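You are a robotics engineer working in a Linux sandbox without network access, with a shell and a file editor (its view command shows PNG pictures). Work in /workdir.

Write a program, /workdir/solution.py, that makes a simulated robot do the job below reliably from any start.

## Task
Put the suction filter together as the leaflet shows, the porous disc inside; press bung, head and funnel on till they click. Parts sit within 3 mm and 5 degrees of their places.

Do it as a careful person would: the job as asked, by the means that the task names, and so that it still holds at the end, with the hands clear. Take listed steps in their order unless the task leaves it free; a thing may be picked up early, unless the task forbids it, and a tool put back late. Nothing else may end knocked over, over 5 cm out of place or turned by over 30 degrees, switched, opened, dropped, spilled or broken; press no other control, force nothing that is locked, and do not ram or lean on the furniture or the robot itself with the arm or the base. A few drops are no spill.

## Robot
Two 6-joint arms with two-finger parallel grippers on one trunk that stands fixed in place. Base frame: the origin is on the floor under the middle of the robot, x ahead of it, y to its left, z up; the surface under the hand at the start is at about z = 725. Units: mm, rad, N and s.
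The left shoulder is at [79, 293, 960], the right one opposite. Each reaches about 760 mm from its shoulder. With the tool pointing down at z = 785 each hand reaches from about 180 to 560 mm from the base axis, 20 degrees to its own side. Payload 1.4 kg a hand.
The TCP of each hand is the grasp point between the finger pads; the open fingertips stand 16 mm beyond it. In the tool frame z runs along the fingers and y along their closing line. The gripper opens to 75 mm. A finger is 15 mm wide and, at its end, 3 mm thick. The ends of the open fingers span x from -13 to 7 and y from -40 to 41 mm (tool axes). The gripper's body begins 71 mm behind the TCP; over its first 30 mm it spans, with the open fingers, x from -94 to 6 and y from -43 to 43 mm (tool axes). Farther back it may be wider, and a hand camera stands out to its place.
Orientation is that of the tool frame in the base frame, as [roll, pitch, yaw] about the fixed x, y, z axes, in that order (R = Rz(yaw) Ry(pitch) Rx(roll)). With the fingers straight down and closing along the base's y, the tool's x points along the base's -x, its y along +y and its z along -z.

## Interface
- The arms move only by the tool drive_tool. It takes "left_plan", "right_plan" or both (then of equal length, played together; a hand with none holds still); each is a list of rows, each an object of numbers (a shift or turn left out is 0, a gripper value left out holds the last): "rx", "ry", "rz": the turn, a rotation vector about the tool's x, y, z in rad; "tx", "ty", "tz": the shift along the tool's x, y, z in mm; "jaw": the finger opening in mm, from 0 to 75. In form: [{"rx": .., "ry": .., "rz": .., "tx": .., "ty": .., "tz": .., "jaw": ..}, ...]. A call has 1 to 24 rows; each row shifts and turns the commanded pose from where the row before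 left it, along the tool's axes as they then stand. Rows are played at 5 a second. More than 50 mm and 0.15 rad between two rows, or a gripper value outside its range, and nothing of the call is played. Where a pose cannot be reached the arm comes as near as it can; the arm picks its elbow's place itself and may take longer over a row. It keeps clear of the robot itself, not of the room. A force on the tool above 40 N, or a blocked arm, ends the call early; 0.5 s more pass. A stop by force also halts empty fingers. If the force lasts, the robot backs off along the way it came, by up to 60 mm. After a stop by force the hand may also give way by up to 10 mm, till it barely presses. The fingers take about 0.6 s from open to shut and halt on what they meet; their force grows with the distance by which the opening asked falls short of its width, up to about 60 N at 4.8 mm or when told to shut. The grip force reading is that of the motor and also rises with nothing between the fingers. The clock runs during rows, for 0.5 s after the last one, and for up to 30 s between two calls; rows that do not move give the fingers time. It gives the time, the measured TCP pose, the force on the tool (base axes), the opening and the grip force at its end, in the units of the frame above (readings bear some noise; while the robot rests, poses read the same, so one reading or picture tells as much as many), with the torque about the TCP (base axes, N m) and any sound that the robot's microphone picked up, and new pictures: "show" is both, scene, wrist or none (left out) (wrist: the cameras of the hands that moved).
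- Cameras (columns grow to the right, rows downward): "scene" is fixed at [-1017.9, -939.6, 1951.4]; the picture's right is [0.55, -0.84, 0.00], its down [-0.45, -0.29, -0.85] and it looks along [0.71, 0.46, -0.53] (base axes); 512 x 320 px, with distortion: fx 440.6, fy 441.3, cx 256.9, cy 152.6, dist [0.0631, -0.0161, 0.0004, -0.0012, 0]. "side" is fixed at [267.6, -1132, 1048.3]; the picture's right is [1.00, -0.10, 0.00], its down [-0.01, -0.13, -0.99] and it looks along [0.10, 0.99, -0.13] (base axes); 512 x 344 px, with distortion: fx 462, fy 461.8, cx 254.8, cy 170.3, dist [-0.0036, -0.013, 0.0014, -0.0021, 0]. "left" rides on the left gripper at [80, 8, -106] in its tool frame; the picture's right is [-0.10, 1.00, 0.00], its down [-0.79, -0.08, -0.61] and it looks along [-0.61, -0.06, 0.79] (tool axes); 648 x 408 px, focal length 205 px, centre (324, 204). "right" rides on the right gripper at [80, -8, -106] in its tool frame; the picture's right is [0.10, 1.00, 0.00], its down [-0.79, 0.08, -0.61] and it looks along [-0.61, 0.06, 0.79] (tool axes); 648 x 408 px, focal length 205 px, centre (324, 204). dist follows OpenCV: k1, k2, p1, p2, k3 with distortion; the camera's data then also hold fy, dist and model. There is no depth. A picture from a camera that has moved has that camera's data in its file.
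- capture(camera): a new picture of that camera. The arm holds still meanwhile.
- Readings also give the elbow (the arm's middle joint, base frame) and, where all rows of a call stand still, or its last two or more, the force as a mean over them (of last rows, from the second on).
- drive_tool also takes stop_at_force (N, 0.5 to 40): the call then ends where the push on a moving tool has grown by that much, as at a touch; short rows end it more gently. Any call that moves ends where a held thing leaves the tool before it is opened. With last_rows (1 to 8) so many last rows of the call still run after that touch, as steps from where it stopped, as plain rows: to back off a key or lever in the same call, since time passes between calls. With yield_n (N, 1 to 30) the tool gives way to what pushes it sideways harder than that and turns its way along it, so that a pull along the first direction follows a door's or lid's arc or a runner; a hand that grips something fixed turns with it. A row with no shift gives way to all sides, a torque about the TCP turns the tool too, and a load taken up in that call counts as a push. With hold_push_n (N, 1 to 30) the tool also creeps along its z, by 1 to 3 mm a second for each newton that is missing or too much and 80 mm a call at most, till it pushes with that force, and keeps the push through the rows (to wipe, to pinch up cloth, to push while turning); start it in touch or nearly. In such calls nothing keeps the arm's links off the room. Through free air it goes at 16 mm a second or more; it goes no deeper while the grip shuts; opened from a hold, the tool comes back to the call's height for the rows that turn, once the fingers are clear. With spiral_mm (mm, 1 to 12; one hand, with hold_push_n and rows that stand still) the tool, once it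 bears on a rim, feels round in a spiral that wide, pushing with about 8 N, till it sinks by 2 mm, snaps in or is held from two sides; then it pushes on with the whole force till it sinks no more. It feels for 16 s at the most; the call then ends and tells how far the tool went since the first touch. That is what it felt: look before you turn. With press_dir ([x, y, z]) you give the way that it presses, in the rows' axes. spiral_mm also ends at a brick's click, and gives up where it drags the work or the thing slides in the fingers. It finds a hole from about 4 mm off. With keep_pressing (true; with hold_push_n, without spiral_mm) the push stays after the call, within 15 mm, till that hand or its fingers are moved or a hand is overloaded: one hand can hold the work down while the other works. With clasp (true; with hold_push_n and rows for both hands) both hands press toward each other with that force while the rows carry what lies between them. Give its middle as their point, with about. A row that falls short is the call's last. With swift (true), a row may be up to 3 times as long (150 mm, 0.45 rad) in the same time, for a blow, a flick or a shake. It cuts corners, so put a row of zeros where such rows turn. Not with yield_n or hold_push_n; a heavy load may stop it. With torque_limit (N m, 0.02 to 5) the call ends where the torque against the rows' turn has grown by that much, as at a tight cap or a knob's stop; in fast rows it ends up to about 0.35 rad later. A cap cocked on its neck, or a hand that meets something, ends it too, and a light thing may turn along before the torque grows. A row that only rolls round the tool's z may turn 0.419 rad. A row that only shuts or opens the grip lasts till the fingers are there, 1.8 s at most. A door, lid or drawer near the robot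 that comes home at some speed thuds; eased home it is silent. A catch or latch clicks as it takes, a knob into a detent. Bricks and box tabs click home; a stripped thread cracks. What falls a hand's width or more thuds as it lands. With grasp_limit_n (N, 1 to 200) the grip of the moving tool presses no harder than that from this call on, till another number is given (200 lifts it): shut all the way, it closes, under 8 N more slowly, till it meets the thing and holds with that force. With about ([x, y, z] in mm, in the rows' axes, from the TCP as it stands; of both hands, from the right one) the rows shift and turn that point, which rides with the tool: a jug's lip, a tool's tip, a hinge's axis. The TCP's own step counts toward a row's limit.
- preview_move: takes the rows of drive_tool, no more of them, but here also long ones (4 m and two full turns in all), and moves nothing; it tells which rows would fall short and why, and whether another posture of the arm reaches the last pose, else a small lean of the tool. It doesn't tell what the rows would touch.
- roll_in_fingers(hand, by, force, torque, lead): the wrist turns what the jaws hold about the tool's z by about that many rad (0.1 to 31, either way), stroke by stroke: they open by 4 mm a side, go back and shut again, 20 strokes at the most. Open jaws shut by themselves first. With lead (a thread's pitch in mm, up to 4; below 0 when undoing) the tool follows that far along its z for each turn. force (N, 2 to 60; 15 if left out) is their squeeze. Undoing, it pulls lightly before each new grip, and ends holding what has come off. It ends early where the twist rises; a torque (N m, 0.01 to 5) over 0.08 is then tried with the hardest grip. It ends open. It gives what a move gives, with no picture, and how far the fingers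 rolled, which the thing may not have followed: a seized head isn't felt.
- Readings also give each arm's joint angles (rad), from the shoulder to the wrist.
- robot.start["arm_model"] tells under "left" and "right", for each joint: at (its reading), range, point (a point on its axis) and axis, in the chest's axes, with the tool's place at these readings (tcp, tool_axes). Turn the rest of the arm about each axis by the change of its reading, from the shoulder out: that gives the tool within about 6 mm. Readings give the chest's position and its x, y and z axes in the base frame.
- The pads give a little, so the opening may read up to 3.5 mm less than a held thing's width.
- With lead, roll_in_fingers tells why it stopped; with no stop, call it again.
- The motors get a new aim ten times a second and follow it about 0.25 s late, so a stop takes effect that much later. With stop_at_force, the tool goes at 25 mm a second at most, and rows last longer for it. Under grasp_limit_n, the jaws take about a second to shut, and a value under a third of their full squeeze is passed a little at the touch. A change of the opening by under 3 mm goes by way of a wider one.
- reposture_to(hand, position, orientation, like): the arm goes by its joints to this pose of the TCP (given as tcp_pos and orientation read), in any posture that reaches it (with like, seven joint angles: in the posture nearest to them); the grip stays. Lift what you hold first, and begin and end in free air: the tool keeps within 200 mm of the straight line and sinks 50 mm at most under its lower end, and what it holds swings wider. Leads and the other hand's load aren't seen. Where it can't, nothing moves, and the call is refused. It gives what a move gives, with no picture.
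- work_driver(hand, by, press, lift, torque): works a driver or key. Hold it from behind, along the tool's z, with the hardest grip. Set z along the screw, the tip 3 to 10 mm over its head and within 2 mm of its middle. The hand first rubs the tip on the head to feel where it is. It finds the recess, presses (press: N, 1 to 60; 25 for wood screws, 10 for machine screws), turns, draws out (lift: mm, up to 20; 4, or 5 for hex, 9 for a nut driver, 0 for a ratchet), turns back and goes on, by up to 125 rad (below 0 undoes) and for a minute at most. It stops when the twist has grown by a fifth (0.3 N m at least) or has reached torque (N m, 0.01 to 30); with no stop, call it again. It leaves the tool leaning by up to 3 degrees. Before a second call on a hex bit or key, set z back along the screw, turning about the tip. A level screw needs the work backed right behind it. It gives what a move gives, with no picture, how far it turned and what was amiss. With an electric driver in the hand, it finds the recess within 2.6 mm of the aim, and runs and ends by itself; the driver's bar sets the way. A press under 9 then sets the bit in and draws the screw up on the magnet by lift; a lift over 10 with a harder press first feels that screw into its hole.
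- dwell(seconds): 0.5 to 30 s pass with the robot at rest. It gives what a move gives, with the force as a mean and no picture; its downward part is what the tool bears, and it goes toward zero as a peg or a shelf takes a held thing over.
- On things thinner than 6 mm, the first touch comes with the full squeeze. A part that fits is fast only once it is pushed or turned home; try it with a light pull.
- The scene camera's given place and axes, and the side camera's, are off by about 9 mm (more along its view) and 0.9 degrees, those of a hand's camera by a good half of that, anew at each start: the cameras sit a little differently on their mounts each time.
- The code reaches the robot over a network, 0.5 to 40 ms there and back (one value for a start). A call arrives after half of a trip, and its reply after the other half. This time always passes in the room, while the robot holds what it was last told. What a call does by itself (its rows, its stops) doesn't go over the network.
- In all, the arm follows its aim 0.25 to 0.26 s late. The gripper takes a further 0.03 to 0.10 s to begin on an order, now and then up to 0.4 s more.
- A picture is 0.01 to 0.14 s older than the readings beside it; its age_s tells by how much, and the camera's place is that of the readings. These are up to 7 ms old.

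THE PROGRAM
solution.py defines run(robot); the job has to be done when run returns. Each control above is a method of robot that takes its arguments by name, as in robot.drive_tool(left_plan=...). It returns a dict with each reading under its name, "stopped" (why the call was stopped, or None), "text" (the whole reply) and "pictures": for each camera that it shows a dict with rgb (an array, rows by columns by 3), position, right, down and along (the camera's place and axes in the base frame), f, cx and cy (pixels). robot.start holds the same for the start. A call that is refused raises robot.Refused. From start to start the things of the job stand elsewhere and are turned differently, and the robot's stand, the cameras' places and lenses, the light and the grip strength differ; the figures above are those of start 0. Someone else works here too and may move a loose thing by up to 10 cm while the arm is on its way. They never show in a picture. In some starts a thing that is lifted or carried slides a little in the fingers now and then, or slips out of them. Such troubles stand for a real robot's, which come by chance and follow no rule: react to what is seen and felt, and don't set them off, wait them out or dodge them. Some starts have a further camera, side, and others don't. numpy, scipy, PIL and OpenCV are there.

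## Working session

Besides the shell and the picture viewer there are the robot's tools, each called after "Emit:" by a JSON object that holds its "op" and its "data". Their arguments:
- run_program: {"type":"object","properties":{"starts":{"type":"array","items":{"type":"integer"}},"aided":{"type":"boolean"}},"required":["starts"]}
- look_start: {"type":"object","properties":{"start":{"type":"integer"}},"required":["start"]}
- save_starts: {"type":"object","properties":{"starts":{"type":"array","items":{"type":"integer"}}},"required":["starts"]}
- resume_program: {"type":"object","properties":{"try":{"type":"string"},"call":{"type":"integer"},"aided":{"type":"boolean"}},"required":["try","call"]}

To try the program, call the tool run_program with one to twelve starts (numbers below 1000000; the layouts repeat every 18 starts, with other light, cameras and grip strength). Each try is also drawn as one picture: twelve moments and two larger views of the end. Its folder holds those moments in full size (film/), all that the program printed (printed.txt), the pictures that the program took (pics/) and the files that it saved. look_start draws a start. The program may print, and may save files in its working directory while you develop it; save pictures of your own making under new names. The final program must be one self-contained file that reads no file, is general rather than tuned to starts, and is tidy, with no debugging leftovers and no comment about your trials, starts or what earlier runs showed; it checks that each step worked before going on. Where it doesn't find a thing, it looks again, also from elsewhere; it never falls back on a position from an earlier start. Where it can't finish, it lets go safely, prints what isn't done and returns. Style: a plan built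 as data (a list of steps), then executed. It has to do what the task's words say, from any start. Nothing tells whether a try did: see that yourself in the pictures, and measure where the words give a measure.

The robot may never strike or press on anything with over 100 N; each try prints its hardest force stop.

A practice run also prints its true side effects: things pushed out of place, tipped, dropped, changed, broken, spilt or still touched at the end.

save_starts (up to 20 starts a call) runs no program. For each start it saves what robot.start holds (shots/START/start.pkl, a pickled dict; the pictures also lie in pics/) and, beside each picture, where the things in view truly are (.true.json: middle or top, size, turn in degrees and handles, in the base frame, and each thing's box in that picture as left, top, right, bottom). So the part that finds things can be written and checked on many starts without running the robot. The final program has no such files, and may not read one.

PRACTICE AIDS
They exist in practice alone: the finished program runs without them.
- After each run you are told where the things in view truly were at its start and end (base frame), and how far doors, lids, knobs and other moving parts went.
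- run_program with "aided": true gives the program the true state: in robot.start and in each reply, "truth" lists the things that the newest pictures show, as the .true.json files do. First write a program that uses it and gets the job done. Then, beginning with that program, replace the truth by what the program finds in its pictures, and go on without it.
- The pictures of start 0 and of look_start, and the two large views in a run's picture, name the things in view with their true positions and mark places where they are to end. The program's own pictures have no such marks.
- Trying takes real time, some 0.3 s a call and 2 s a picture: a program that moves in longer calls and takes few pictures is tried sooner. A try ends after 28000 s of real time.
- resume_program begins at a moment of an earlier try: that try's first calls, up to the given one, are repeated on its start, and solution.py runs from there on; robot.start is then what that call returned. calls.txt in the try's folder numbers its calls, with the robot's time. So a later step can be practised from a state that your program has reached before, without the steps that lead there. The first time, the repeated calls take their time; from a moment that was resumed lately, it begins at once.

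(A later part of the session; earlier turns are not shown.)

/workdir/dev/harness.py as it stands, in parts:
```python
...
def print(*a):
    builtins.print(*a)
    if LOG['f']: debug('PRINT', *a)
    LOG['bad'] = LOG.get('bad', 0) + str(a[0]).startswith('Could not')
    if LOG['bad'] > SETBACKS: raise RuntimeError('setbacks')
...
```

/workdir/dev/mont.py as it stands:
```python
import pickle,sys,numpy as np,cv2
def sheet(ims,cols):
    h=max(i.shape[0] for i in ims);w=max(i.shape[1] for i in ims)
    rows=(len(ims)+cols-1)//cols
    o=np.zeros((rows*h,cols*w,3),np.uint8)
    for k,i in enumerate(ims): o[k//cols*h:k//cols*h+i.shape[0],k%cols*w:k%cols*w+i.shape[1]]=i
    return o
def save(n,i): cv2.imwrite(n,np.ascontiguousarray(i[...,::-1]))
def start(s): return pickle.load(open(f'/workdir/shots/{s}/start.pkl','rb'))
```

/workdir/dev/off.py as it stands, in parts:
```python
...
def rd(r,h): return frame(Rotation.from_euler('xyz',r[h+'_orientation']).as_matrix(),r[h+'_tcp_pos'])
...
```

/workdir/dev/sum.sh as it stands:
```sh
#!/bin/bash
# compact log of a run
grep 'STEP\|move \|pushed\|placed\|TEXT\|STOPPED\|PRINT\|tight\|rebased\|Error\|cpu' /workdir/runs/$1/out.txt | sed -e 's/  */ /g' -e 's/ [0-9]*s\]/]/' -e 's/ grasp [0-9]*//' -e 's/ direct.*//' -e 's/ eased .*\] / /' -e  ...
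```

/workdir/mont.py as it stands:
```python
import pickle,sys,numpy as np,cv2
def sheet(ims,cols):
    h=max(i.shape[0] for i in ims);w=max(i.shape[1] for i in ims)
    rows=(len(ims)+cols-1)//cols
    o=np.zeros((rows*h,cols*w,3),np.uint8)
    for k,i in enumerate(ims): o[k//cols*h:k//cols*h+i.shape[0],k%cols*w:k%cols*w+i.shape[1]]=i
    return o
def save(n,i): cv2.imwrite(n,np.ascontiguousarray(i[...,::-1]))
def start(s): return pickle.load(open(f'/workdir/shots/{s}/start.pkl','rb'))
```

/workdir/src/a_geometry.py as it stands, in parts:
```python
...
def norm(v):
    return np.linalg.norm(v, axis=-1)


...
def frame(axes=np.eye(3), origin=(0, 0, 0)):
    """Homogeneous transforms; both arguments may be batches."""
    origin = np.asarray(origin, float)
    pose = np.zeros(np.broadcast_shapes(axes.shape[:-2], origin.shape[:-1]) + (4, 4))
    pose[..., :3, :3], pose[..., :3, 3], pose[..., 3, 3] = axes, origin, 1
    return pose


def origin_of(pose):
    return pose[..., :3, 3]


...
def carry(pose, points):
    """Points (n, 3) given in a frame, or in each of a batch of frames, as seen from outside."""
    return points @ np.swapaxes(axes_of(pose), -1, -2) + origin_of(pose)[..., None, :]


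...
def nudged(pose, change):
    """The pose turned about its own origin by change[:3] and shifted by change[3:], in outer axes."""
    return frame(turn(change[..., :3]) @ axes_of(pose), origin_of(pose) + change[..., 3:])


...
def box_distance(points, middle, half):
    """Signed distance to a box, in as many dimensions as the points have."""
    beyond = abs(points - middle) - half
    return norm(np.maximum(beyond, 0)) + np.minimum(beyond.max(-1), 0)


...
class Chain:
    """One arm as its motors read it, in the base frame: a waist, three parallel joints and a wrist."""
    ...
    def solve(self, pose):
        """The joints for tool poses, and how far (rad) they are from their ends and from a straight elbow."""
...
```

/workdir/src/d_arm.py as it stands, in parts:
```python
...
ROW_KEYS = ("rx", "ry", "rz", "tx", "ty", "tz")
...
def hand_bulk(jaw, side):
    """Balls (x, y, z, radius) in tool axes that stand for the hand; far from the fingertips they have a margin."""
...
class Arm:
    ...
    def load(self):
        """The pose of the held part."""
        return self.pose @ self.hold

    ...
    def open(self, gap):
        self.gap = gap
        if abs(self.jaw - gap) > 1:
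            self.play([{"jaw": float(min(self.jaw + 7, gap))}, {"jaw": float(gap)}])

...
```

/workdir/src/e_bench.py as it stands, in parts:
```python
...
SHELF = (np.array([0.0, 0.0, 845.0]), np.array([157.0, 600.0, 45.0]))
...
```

Emit:
{"op": "run_program", "data": {"starts": [5,6,3], "aided": true}}

```text
start 5: the program ran to its end; ended at 547 s after 302 calls; force stops 0; side effects: none; picture: runs/020_start5/film.png
truly, at the start (base frame, mm): porous disc middle [406.0, 99.0, 739.0], turned 175.0 degrees; funnel lid middle [387.0, -61.0, 747.0], turned 180.0 degrees; rubber bung middle [623.0, 268.0, 744.0], turned -80.0 degrees; filter head middle [551.0, -162.0, 761.0], turned 34.0 degrees; filter funnel middle [412.0, 250.0, 770.0], turned -13.0 degrees; folded teal t-shirt middle [474.0, -519.0, 754.0], turned -89.0 degrees; folded teal t-shirt middle [491.0, -514.0, 734.0], turned -91.0 degrees; suction foot middle [507.0, 40.0, 762.0], turned -90.0 degrees; filter set board middle [480.0, 40.0, 743.0], turned -90.0 degrees
truly, at the end (base frame, mm): porous disc middle [506.0, 40.0, 832.0], turned 176.0 degrees; funnel lid middle [507.0, 40.0, 907.0], turned -161.0 degrees; rubber bung middle [505.0, 40.0, 790.0], turned -123.0 degrees; filter head middle [506.0, 41.0, 804.0], turned 24.0 degrees; filter funnel middle [506.0, 40.0, 864.0], turned -34.0 degrees; folded teal t-shirt middle [474.0, -519.0, 754.0], turned -89.0 degrees; folded teal t-shirt middle [491.0, -514.0, 734.0], turned -91.0 degrees
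truly, parts that move: brown sample box left lid wing turns from 90 (shut) to 0 (open) degrees: 0 at the start, 0 to 0 on the way, 0 at the end; brown sample box left side turns from 90 (shut) to 0 (open) degrees: 0 at the start, 0 to 0 on the way, 0 at the end
Could not put the bung into the foot this time: the left hand has met something.
Could not put the bung into the foot this time: the fingers did not close on the bung.
The bung is no longer where it was.
Could not put the bung into the foot this time: something has been moved.
The suction filter is put together.

start 6: the program ran to its end; ended at 404 s after 238 calls; force stops 0; side effects: none; picture: runs/020_start6/film.png
truly, at the start (base frame, mm): porous disc middle [473.0, 53.0, 739.0], turned -68.0 degrees; funnel lid middle [392.0, -204.0, 747.0], turned 121.0 degrees; rubber bung middle [510.0, 159.0, 747.0], turned 134.0 degrees; filter head middle [402.0, -84.0, 761.0], turned -141.0 degrees; filter funnel middle [314.0, 87.0, 762.0], turned 153.0 degrees; suction foot middle [507.0, -60.0, 762.0], turned -90.0 degrees; filter set board middle [480.0, -60.0, 743.0], turned -90.0 degrees
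truly, at the end (base frame, mm): funnel lid middle [507.0, -59.0, 908.0], turned 131.0 degrees; rubber bung middle [505.0, -60.0, 790.0], turned 113.0 degrees; filter head middle [506.0, -60.0, 804.0], turned -142.0 degrees; filter funnel middle [506.0, -59.0, 864.0], turned 127.0 degrees; folded teal t-shirt middle [474.0, -619.0, 754.0], turned -89.0 degrees; folded teal t-shirt middle [491.0, -614.0, 734.0], turned -91.0 degrees
truly, parts that move: brown sample box left side turns from 90 (shut) to 0 (open) degrees: 0 at the start, 0 to 0 on the way, 0 at the end
The suction filter is put together.

start 3: the program ran to its end; ended at 334 s after 235 calls; force stops 0; side effects: none; picture: runs/020_start3/film.png
truly, at the start (base frame, mm): porous disc middle [233.0, 133.0, 731.0], turned 70.0 degrees; funnel lid middle [315.0, -282.0, 747.0], turned 150.0 degrees; rubber bung middle [400.0, 55.0, 747.0], turned 158.0 degrees; filter head middle [455.0, -230.0, 761.0], turned -164.0 degrees; filter funnel middle [226.0, -75.0, 762.0], turned 8.0 degrees; suction foot middle [407.0, -60.0, 762.0], turned -90.0 degrees; filter set board middle [380.0, -60.0, 743.0], turned -90.0 degrees; suction filter leaflet middle [658.0, -128.0, 858.0], turned -87.0 degrees
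truly, at the end (base frame, mm): porous disc middle [405.0, -60.0, 832.0], turned 100.0 degrees; funnel lid middle [315.0, -282.0, 747.0], turned 150.0 degrees; rubber bung middle [405.0, -60.0, 790.0], turned 139.0 degrees; filter head middle [405.0, -60.0, 804.0], turned -74.0 degrees; filter funnel middle [214.0, -10.0, 762.0], turned 8.0 degrees; filter set board middle [380.0, -60.0, 743.0], turned -90.0 degrees; suction foot middle [407.0, -60.0, 762.0], turned -90.0 degrees; suction filter leaflet middle [658.0, -128.0, 858.0], turned -87.0 degrees
Could not lay the disc into the head this time: the right arm has no clear way.
Could not lay the disc into the head this time: the right arm was stopped (out of reach).
Could not lay the disc into the head this time: the right arm was stopped (out of reach).
Could not lay the disc into the head this time: the right arm has no clear way.
Could not put the funnel on the head this time: the funnel is not where it was.
Could not put the funnel on the head this time: the right arm was stopped (out of reach).
ABORT RuntimeError('setbacks')
```

```bash
cd /workdir; dev/sum.sh 020_start5 | head -40; echo; dev/sum.sh 020_start3 | sed -n '12,50p'; cat /tmp/mo0 /tmp/mo1 | grep -v 'held thing left\|put together' | cut -c1-130
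```

```text
[0] STEP find the foot 1
[12] STEP put the bung into the foot 1
[12] move bung 0 lean 60.0 costs 9.3 12.4 21.7
[23] PRINT Could not put the bung into the foot this time: the left hand has met something.
[23] STEP put the bung into the foot 2
[23] move bung 0 lean -30.0 costs inf 12.0 inf
[23] move bung 0 lean -68.0 costs 6.0 inf 21.6
[39] PRINT Could not put the bung into the foot this time: the fingers did not close on the bung.
[39] STEP put the bung into the foot 3
[40] move bung 0 lean -68.0 costs 7.4 inf 22.0
[44] PRINT The bung is no longer where it was.
[44] PRINT Could not put the bung into the foot this time: something has been moved.
[44] STEP put the bung into the foot 4
[44] move bung 0 lean 105.0 costs 4.0 inf 19.2
[71] pushed 0.8 0
[73] STEP put the bung into the foot 5
[73] move bung 0 lean 30.0 costs 3.4 4.4 7.8
[114] pushed 5.7 0
[117] placed 0.92 [-0.07 0.14 1.32] bung [25.77 -1.66 65.83] tilt 0.6 [-0.62 -0.1 ] true [25. 1. 66.] tilt 0 @117
[117] STEP press the bung on till it clicks 1
[129] snap
[129] pushed 1.7 1
[130] STEP put the head into the bung 1
[130] move head 1 lean 35.0 costs 2.4 5.2 7.6
[173] snap
[174] pushed -0.9 2
[177] placed 0.76 [0.1 1.09 0.08] head [25.4 1.19 79.87] tilt 0.2 [-0.22 0.08] true [26. 1. 79.] tilt 0 @177
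[177] STEP lay the disc into the head 1
[177] move disc 0 lean 25.0 costs 2.6 4.4 7.0
[218] pushed 2.8 2
[221] placed 0.52 [-1.28 0.79 0.93] disc [ 24.48 0.99 108.03] tilt 0.2 [-0.07 -0.15] true [ 25. 1. 107.] tilt 0 @221
[221] STEP put the funnel on the head 1
[221] move funnel 0 lean 25.0 costs 1.2 3.7 4.9
[255] snap
[256] pushed 2.2 3
[259] placed 0.79 [-0.44 0.4 0.94] funnel [ 25.38 0.71 139.73] tilt 3.0 [ 2.46 -1.64] true [ 26. 1. 139.] tilt 0 @259
[259] STEP put the lid on the funnel 1
[259] move lid 0 lean 30.0 costs 2.0 4.9 6.9
[295] pop
[296] snap

[103] pushed 0.2 2
[106] placed 0.82 [-0.17 0.33 -0.05] head [25.02 1.01 79.47] tilt 0.1 [-0.08 -0.05] true [25. 0. 79.] tilt 0 @106
[106] STEP lay the disc into the head 1
[106] move disc 1 lean 20.0 costs 5.1 2.9 8.0
[112] TEXT right hand would fall short: row 11 (row 11: the arm would meet the robot's body; short by 10.0 mm and 0.0 rad; no clear posture 
[113] TEXT right hand would fall short: row 11 (row 11: the arm would meet the robot's body; short by 10.0 mm and 0.0 rad; no clear posture 
[114] TEXT right hand would fall short: row 11 (row 11: the arm would meet the robot's body; short by 10.0 mm and 0.0 rad; no clear posture 
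[115] TEXT right hand would fall short: row 11 (row 11: the arm would meet the robot's body; short by 10.0 mm and 0.0 rad; no clear posture 
[116] TEXT right hand would fall short: row 11 (row 11: the arm would meet the robot's body; short by 10.0 mm and 0.0 rad; no clear posture 
[117] TEXT right hand would fall short: row 10 (row 10: the arm would meet the robot's body; short by 10.0 mm and 0.0 rad; no clear posture 
[118] TEXT right hand would fall short: row 10 (row 10: the arm would meet the robot's body; short by 10.0 mm and 0.0 rad; no clear posture 
[119] TEXT right hand would fall short: row 11 (row 11: the arm would meet the robot's body; short by 10.0 mm and 0.0 rad; no clear posture 
[120] TEXT right hand would fall short: row 8 (row 8: the arm would meet the robot's body; short by 18.0 mm and 0.0 rad; no clear posture re
[121] TEXT right hand would fall short: row 12 (row 12: the arm would meet the robot's body; short by 10.0 mm and 0.0 rad; no clear posture 
[122] TEXT right hand would fall short: row 10 (row 10: the arm would meet the robot's body; short by 18.0 mm and 0.0 rad; no clear posture 
[123] TEXT right hand would fall short: row 13 (row 13: the arm would meet the robot's body; short by 11.0 mm and 0.0 rad; no clear posture 
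[124] TEXT right hand would fall short: row 12 (row 12: the arm would meet the robot's body; short by 18.0 mm and 0.0 rad; no clear posture 
[125] TEXT right hand would fall short: row 15 (row 15: the arm would meet the robot's body; short by 11.0 mm and 0.0 rad; no clear posture 
[126] TEXT right hand would fall short: row 14 (row 14: the arm would meet the robot's body; short by 17.0 mm and 0.0 rad; no clear posture 
[127] TEXT right hand would fall short: row 16 (row 16: the arm would meet the robot's body; short by 11.0 mm and 0.0 rad; no clear posture 
[128] TEXT right hand would fall short: row 16 (row 16: the arm would meet the robot's body; short by 18.0 mm and 0.0 rad; no clear posture 
[129] TEXT right hand would fall short: row 18 (row 18: the arm would meet the robot's body; short by 12.0 mm and 0.0 rad; no clear posture 
[130] TEXT right hand would fall short: row 18 (row 18: the arm would meet the robot's body; short by 18.0 mm and 0.0 rad; no clear posture 
[131] TEXT right hand would fall short: row 20 (row 20: the arm would meet the robot's body; short by 12.0 mm and 0.0 rad; no clear posture 
[131] tight route right -0.2568294965214406
[132] TEXT right hand would fall short: row 6 (row 6: the arm would meet the robot's body; short by 18.0 mm and 0.0 rad; no clear posture re
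[132] PRINT Could not lay the disc into the head this time: the right arm has no clear way.
[132] STEP lay the disc into the head 2
[132] move disc 1 lean 30.0 costs 4.9 3.9 8.8
[140] TEXT right hand out of reach, approached as far as the arm can: row 3 (row 3: the arm would meet the robot's body; short by 4.0 mm and
[140] PRINT Could not lay the disc into the head this time: the right arm was stopped (out of reach).
[140] STEP lay the disc into the head 3
[140] move disc 1 lean 25.0 costs 5.6 3.3 8.9
[148] TEXT right hand out of reach, approached as far as the arm can: row 2 (row 2: the arm would meet the robot's body; short by 4.0 mm and
[148] PRINT Could not lay the disc into the head this time: the right arm was stopped (out of reach).
[148] STEP lay the disc into the head 4
[148] move disc 1 lean 35.0 costs 4.7 4.7 9.5
[154] TEXT right hand would fall short: row 11 (row 11: the arm would meet the robot's body; short by 17.0 mm and 0.0 rad; no clear posture 
[155] TEXT right hand would fall short: row 11 (row 11: the arm would meet the robot's body; short by 17.0 mm and 0.0 rad; no clear posture 
== 0
  on ['foot', 'bung', 'head', 'disc', 'funnel', 'lid'] 4 hits 0 calls 226 t 328 cpu 40
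== 1
  on ['foot', 'bung', 'head', 'disc', 'funnel', 'lid'] 4 hits 0 calls 206 t 303 cpu 43
== 2
  on ['foot', 'bung', 'head', 'disc', 'funnel', 'lid'] 4 hits 0 calls 202 t 295 cpu 66
== 3
  on ['foot', 'bung', 'head', 'disc', 'funnel', 'lid'] 4 hits 0 calls 199 t 295 cpu 40
== 4
  on ['foot', 'bung', 'head', 'disc', 'funnel', 'lid'] 4 hits 0 calls 267 t 380 cpu 56
== 5
Could not put the lid on the funnel this time: no hand can get at the lid.
Could not put the lid on the funnel this time: no hand can get at the lid.
Could not put the lid on the funnel this time: no hand can get at the lid.
Could not put the lid on the funnel this time: no hand can get at the lid.
Could not put the lid on the funnel this time: no hand can get at the lid.
Could not put the lid on the funnel this time: no hand can get at the lid.
Could not put the lid on the funnel this time: no hand can get at the lid.
ABORT RuntimeError('setbacks')
  on ['foot', 'bung', 'head', 'disc', 'funnel'] 4 hits 0 calls 320 t 426 cpu 85
== 6
  on ['foot', 'bung', 'head', 'disc', 'funnel', 'lid'] 4 hits 0 calls 278 t 403 cpu 50
== 7
  on ['foot', 'bung', 'head', 'disc', 'funnel', 'lid'] 4 hits 0 calls 233 t 350 cpu 45
== 8
Could not put the lid on the funnel this time: no hand can get at the lid.
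Could not put the lid on the funnel this time: no hand can get at the lid.
Could not put the lid on the funnel this time: no hand can get at the lid.
Could not put the lid on the funnel this time: no hand can get at the lid.
Could not put the lid on the funnel this time: no hand can get at the lid.
Could not put the lid on the funnel this time: no hand can get at the lid.
Could not put the lid on the funnel this time: no hand can get at the lid.
Could not put the lid on the funnel this time: no hand can get at the lid.
Could not put the lid on the funnel this time: no hand can get at the lid.
ABORT RuntimeError('setbacks')
  on ['foot', 'bung', 'head', 'disc', 'funnel'] 4 hits 0 calls 307 t 418 cpu 85
== 9
Could not put the head into the bung this time: no hand can get at the head.
Could not put the head into the bung this time: no hand can get at the head.
Could not put the head into the bung this time: no hand can get at the head.
Could not put the head into the bung this time: no hand can get at the head.
Could not put the head into the bung this time: no hand can get at the head.
Could not put the head into the bung this time: no hand can get at the head.
Could not put the head into the bung this time: no hand can get at the head.
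Could not put the head into the bung this time: no hand can get at the head.
Could not put the head into the bung this time: no hand can get at the head.
ABORT RuntimeError('setbacks')
  on ['foot', 'bung'] 2 hits 0 calls 192 t 248 cpu 187
== 10
Could not put the lid on the funnel this time: no hand can get at the lid.
Could not put the lid on the funnel this time: no hand can get at the lid.
Could not put the lid on the funnel this time: no hand can get at the lid.
Could not put the lid on the funnel this time: no hand can get at the lid.
Could not put the lid on the funnel this time: no hand can get at the lid.
Could not put the lid on the funnel this time: no hand can get at the lid.
Could not put the lid on the funnel this time: no hand can get at the lid.
Could not put the lid on the funnel this time: no hand can get at the lid.
Could not put the lid on the funnel this time: no hand can get at the lid.
Could not put the lid on the funnel this time: no hand can get at the lid.
Could not put the lid on the funnel this time: no hand can get at the lid.
ABORT RuntimeError('setbacks')
  on ['foot', 'bung', 'head', 'disc', 'funnel'] 4 hits 0 calls 240 t 330 cpu 85
== 11
  on ['foot', 'bung', 'head', 'disc', 'funnel', 'lid'] 4 hits 0 calls 203 t 301 cpu 44
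== 12
  on ['foot', 'bung', 'head', 'disc', 'funnel', 'lid'] 4 hits 0 calls 204 t 299 cpu 38
== 13
  on ['foot', 'bung', 'head', 'disc', 'funnel', 'lid'] 4 hits 0 calls 277 t 396 cpu 49
== 14
Could not put the head into the bung this time: the right arm does not reach far enough.
Could not put the head into the bung this time: the right arm has no clear way.
  on ['foot', 'bung', 'head', 'disc', 'funnel', 'lid'] 4 hits 0 calls 380 t 545 cpu 78
== 15
  on ['foot', 'bung', 'head', 'disc', 'funnel', 'lid'] 4 hits 0 calls 258 t 374 cpu 49
== 16
The head is no longer where it was.
Could not lay the disc into the head this time: something has been moved.
The head is no longer where it was.
Could not lay the disc into the head this time: something has been moved.
The head is no longer where it was.
Could not put the head into the bung this time: something has been moved.
Could not put the lid on the funnel this time: no hand can get at the lid.
Could not put the lid on the funnel this time: no hand can get at the lid.
Could not put the lid on the funnel this time: no hand can get at the lid.
Could not put the lid on the funnel this time: no hand can get at the lid.
Could not put the lid on the funnel this time: no hand can get at the lid.
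Could not put the lid on the funnel this time: no hand can get at the lid.
Could not put the lid on the funnel this time: no hand can get at the lid.
Could not put the lid on the funnel this time: no hand can get at the lid.
Could not put the lid on the funnel this time: no hand can get at the lid.
ABORT RuntimeError('setbacks')
  on ['foot', 'bung', 'head', 'disc', 'funnel'] 4 hits 0 calls 264 t 359 cpu 76
== 17
Could not put the lid on the funnel this time: no hand can get at the lid.
Could not put the lid on the funnel this time: no hand can get at the lid.
Could not put the lid on the funnel this time: no hand can get at the lid.
Could not put the lid on the funnel this time: no hand can get at the lid.
Could not put the lid on the funnel this time: no hand can get at the lid.
Could not put the lid on the funnel this time: no hand can get at the lid.
Could not put the lid on the funnel this time: no hand can get at the lid.
Could not put the lid on the funnel this time: no hand can get at the lid.
Could not put the lid on the funnel this time: no hand can get at the lid.
Could not put the lid on the funnel this time: no hand can get at the lid.
Could not put the lid on the funnel this time: no hand can get at the lid.
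ABORT RuntimeError('setbacks')
  on ['foot', 'bung', 'head', 'disc', 'funnel'] 4 hits 0 calls 276 t 372 cpu 81
```

```bash
cd /workdir/dev && cat > body.py <<'E'
from off import *
import re as RE
def it(d):
    f=open(d+'/log.pkl','rb')
    while True:
        try: yield pickle.load(f)
        except EOFError: return
cmd={};ch={}
for i,(n,k,r) in enumerate(it('../runs/'+sys.argv[1])):
    if i==0:
        for h in ('left','right'): ch[h]=Chain(r['arm_model'][h],r['chest position']); cmd[h]=rd(r,h)
    for h in cmd:
        if h+'_plan' not in k: continue
        P=[cmd[h]]
        for row in k[h+'_plan']: P.append(P[-1]@nudged(frame(),np.array([row.get(a,0.) for a in ROW_KEYS])))
        if n=='drive_tool':
            cmd[h]=P[-1] if norm(origin_of(P[-1]-rd(r,h)))<9 and 'out of reach' not in r['text'] else rd(r,h); jaw=r[h+'_grip_width']
        m=RE.search(r"row (\d+): the arm would meet.*?short by ([\d.]+)",r['text'])
        if m and (i<114 or i>131 and i%3==0 or n=='drive_tool'):
            j=int(m[1]); B=hand_bulk(jaw,1 if h=='left' else -1); out=[]
            for p in P[j-1:j+1]:
                c=carry(p,B[:,:3]); d=box_distance(c,*SHELF)-B[:,3]; out+=[d.min().round(1)]
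            print(i,h,'row',j,'/',len(P)-1,'short',m[2],origin_of(p).round(),'step',origin_of(P[j]-P[j-1]).round(),'shelf',*out,B[d.argmin()],c[d.argmin()].round(),ch[h].solve(p)[0].round(1))
E
python body.py 020_start3; ../dev/sum.sh 020_start3 | grep -v 'would fall' | tail -22
```

```text
112 right row 11 / 11 short 10.0 [217. 160. 811.] step [-19.  -1.   0.] shelf 11.2 -8.1 [  5.3   53.75 -62.     6.24] [155. 148. 863.] [1.2 0.7 1.6 0.4 1.6 0. ]
113 right row 11 / 11 short 10.0 [217. 160. 811.] step [-19.  -1.   0.] shelf 11.2 -8.1 [  5.3   53.75 -62.     6.24] [155. 148. 863.] [1.2 0.7 1.6 0.4 1.6 0. ]
132 right row 6 / 6 short 18.0 [217. 160. 811.] step [ -1.  -1. -17.] shelf -7.5 -8.1 [  5.3   53.75 -62.     6.24] [155. 148. 863.] [1.2 0.7 1.6 0.4 1.6 0. ]
140 right row 3 / 10 short 4.0 [225. 160. 795.] step [ 0.  0. -4.] shelf -5.2 -9.2 [-90.    54.15 -62.     6.24] [149. 137. 887.] [ 1.1  0.8  1.5  0.6  1.1 -1.3]
148 right row 2 / 10 short 4.0 [222. 164. 793.] step [-0.  0. -4.] shelf -12.5 -15.1 [-90.    54.   -62.     6.24] [148. 120. 879.] [ 1.2  0.9  1.3  0.9  1.1 -1.6]
156 right row 11 / 11 short 17.0 [214. 159. 812.] step [-19.  -1.   0.] shelf 3.2 -15.6 [  5.3   54.   -62.     6.24] [148. 135. 855.] [ 1.3  0.6  1.9 -0.1  1.6  0. ]
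159 right row 10 / 10 short 18.0 [214. 159. 812.] step [-17.  -1.  -7.] shelf 1.2 -15.6 [  5.3   54.   -62.     6.24] [148. 135. 855.] [ 1.3  0.6  1.9 -0.1  1.6  0. ]
162 right row 12 / 12 short 19.0 [214. 159. 812.] step [-13.  -2. -13.] shelf -2.5 -15.6 [  5.3   54.   -62.     6.24] [148. 135. 855.] [ 1.3  0.6  1.9 -0.1  1.6  0. ]
165 right row 11 / 12 short 9.0 [216. 162. 831.] step [ -1.  -2. -19.] shelf -9.6 -14.0 [  5.3   54.   -62.     6.24] [149. 138. 874.] [ 1.3  0.5  1.9 -0.   1.6  0. ]
168 right row 17 / 17 short 19.0 [214. 159. 812.] step [-10.  -4. -15.] shelf -5.3 -15.6 [  5.3   54.   -62.     6.24] [148. 135. 855.] [ 1.3  0.6  1.9 -0.1  1.6  0. ]
171 right row 17 / 18 short 9.0 [216. 164. 831.] step [ -2.  -4. -19.] shelf -8.4 -13.3 [  5.3   54.   -62.     6.24] [150. 140. 874.] [ 1.3  0.5  1.9 -0.   1.6  0. ]
235 right row 3 / 10 short 4.0 [202.  17. 812.] step [-0. -0. -5.] shelf -1.0 -1.0 [  5.3   62.5  -52.     5.44] [161.  61. 867.] [1.1 0.7 1.7 0.9 1.5 0.4]
[140] STEP lay the disc into the head 3
[140] move disc 1 lean 25.0 costs 5.6 3.3 8.9
[148] TEXT right hand out of reach, approached as far as the arm can: row 2 (row 2: the arm would meet the robot's body; short by 4.0 mm and
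[148] PRINT Could not lay the disc into the head this time: the right arm was stopped (out of reach).
[148] STEP lay the disc into the head 4
[148] move disc 1 lean 35.0 costs 4.7 4.7 9.5
[172] tight route right -0.029634786408468727
[173] PRINT Could not lay the disc into the head this time: the right arm has no clear way.
[173] STEP lay the disc into the head 5
[173] move disc 0 lean 25.0 costs 4.5 5.4 10.0
[212] pushed 0.1 2
[215] placed 0.64 [ 0.49 -0.35 -0.44] disc [ 25.19 -0.02 106.79] tilt 1.2 [-0.45 1.1 ] true [ 25. 0. 107.] tilt 0 @215
[215] STEP put the funnel on the head 1
[215] move funnel 1 lean 15.0 costs 3.0 1.7 4.7
[221] PRINT Could not put the funnel on the head this time: the funnel is not where it was.
[221] STEP put the funnel on the head 2
[227] move funnel 1 lean -10.0 costs 2.4 4.3 6.8
[235] TEXT right hand out of reach, approached as far as the arm can: row 3 (row 3: the arm would meet the robot's body; short by 4.0 mm and
[235] PRINT Could not put the funnel on the head this time: the right arm was stopped (out of reach).
 if LOG['bad'] > SETBACKS: raise RuntimeError('setbacks')
RuntimeError: setbacks
[235] cpu 36.761022294
```

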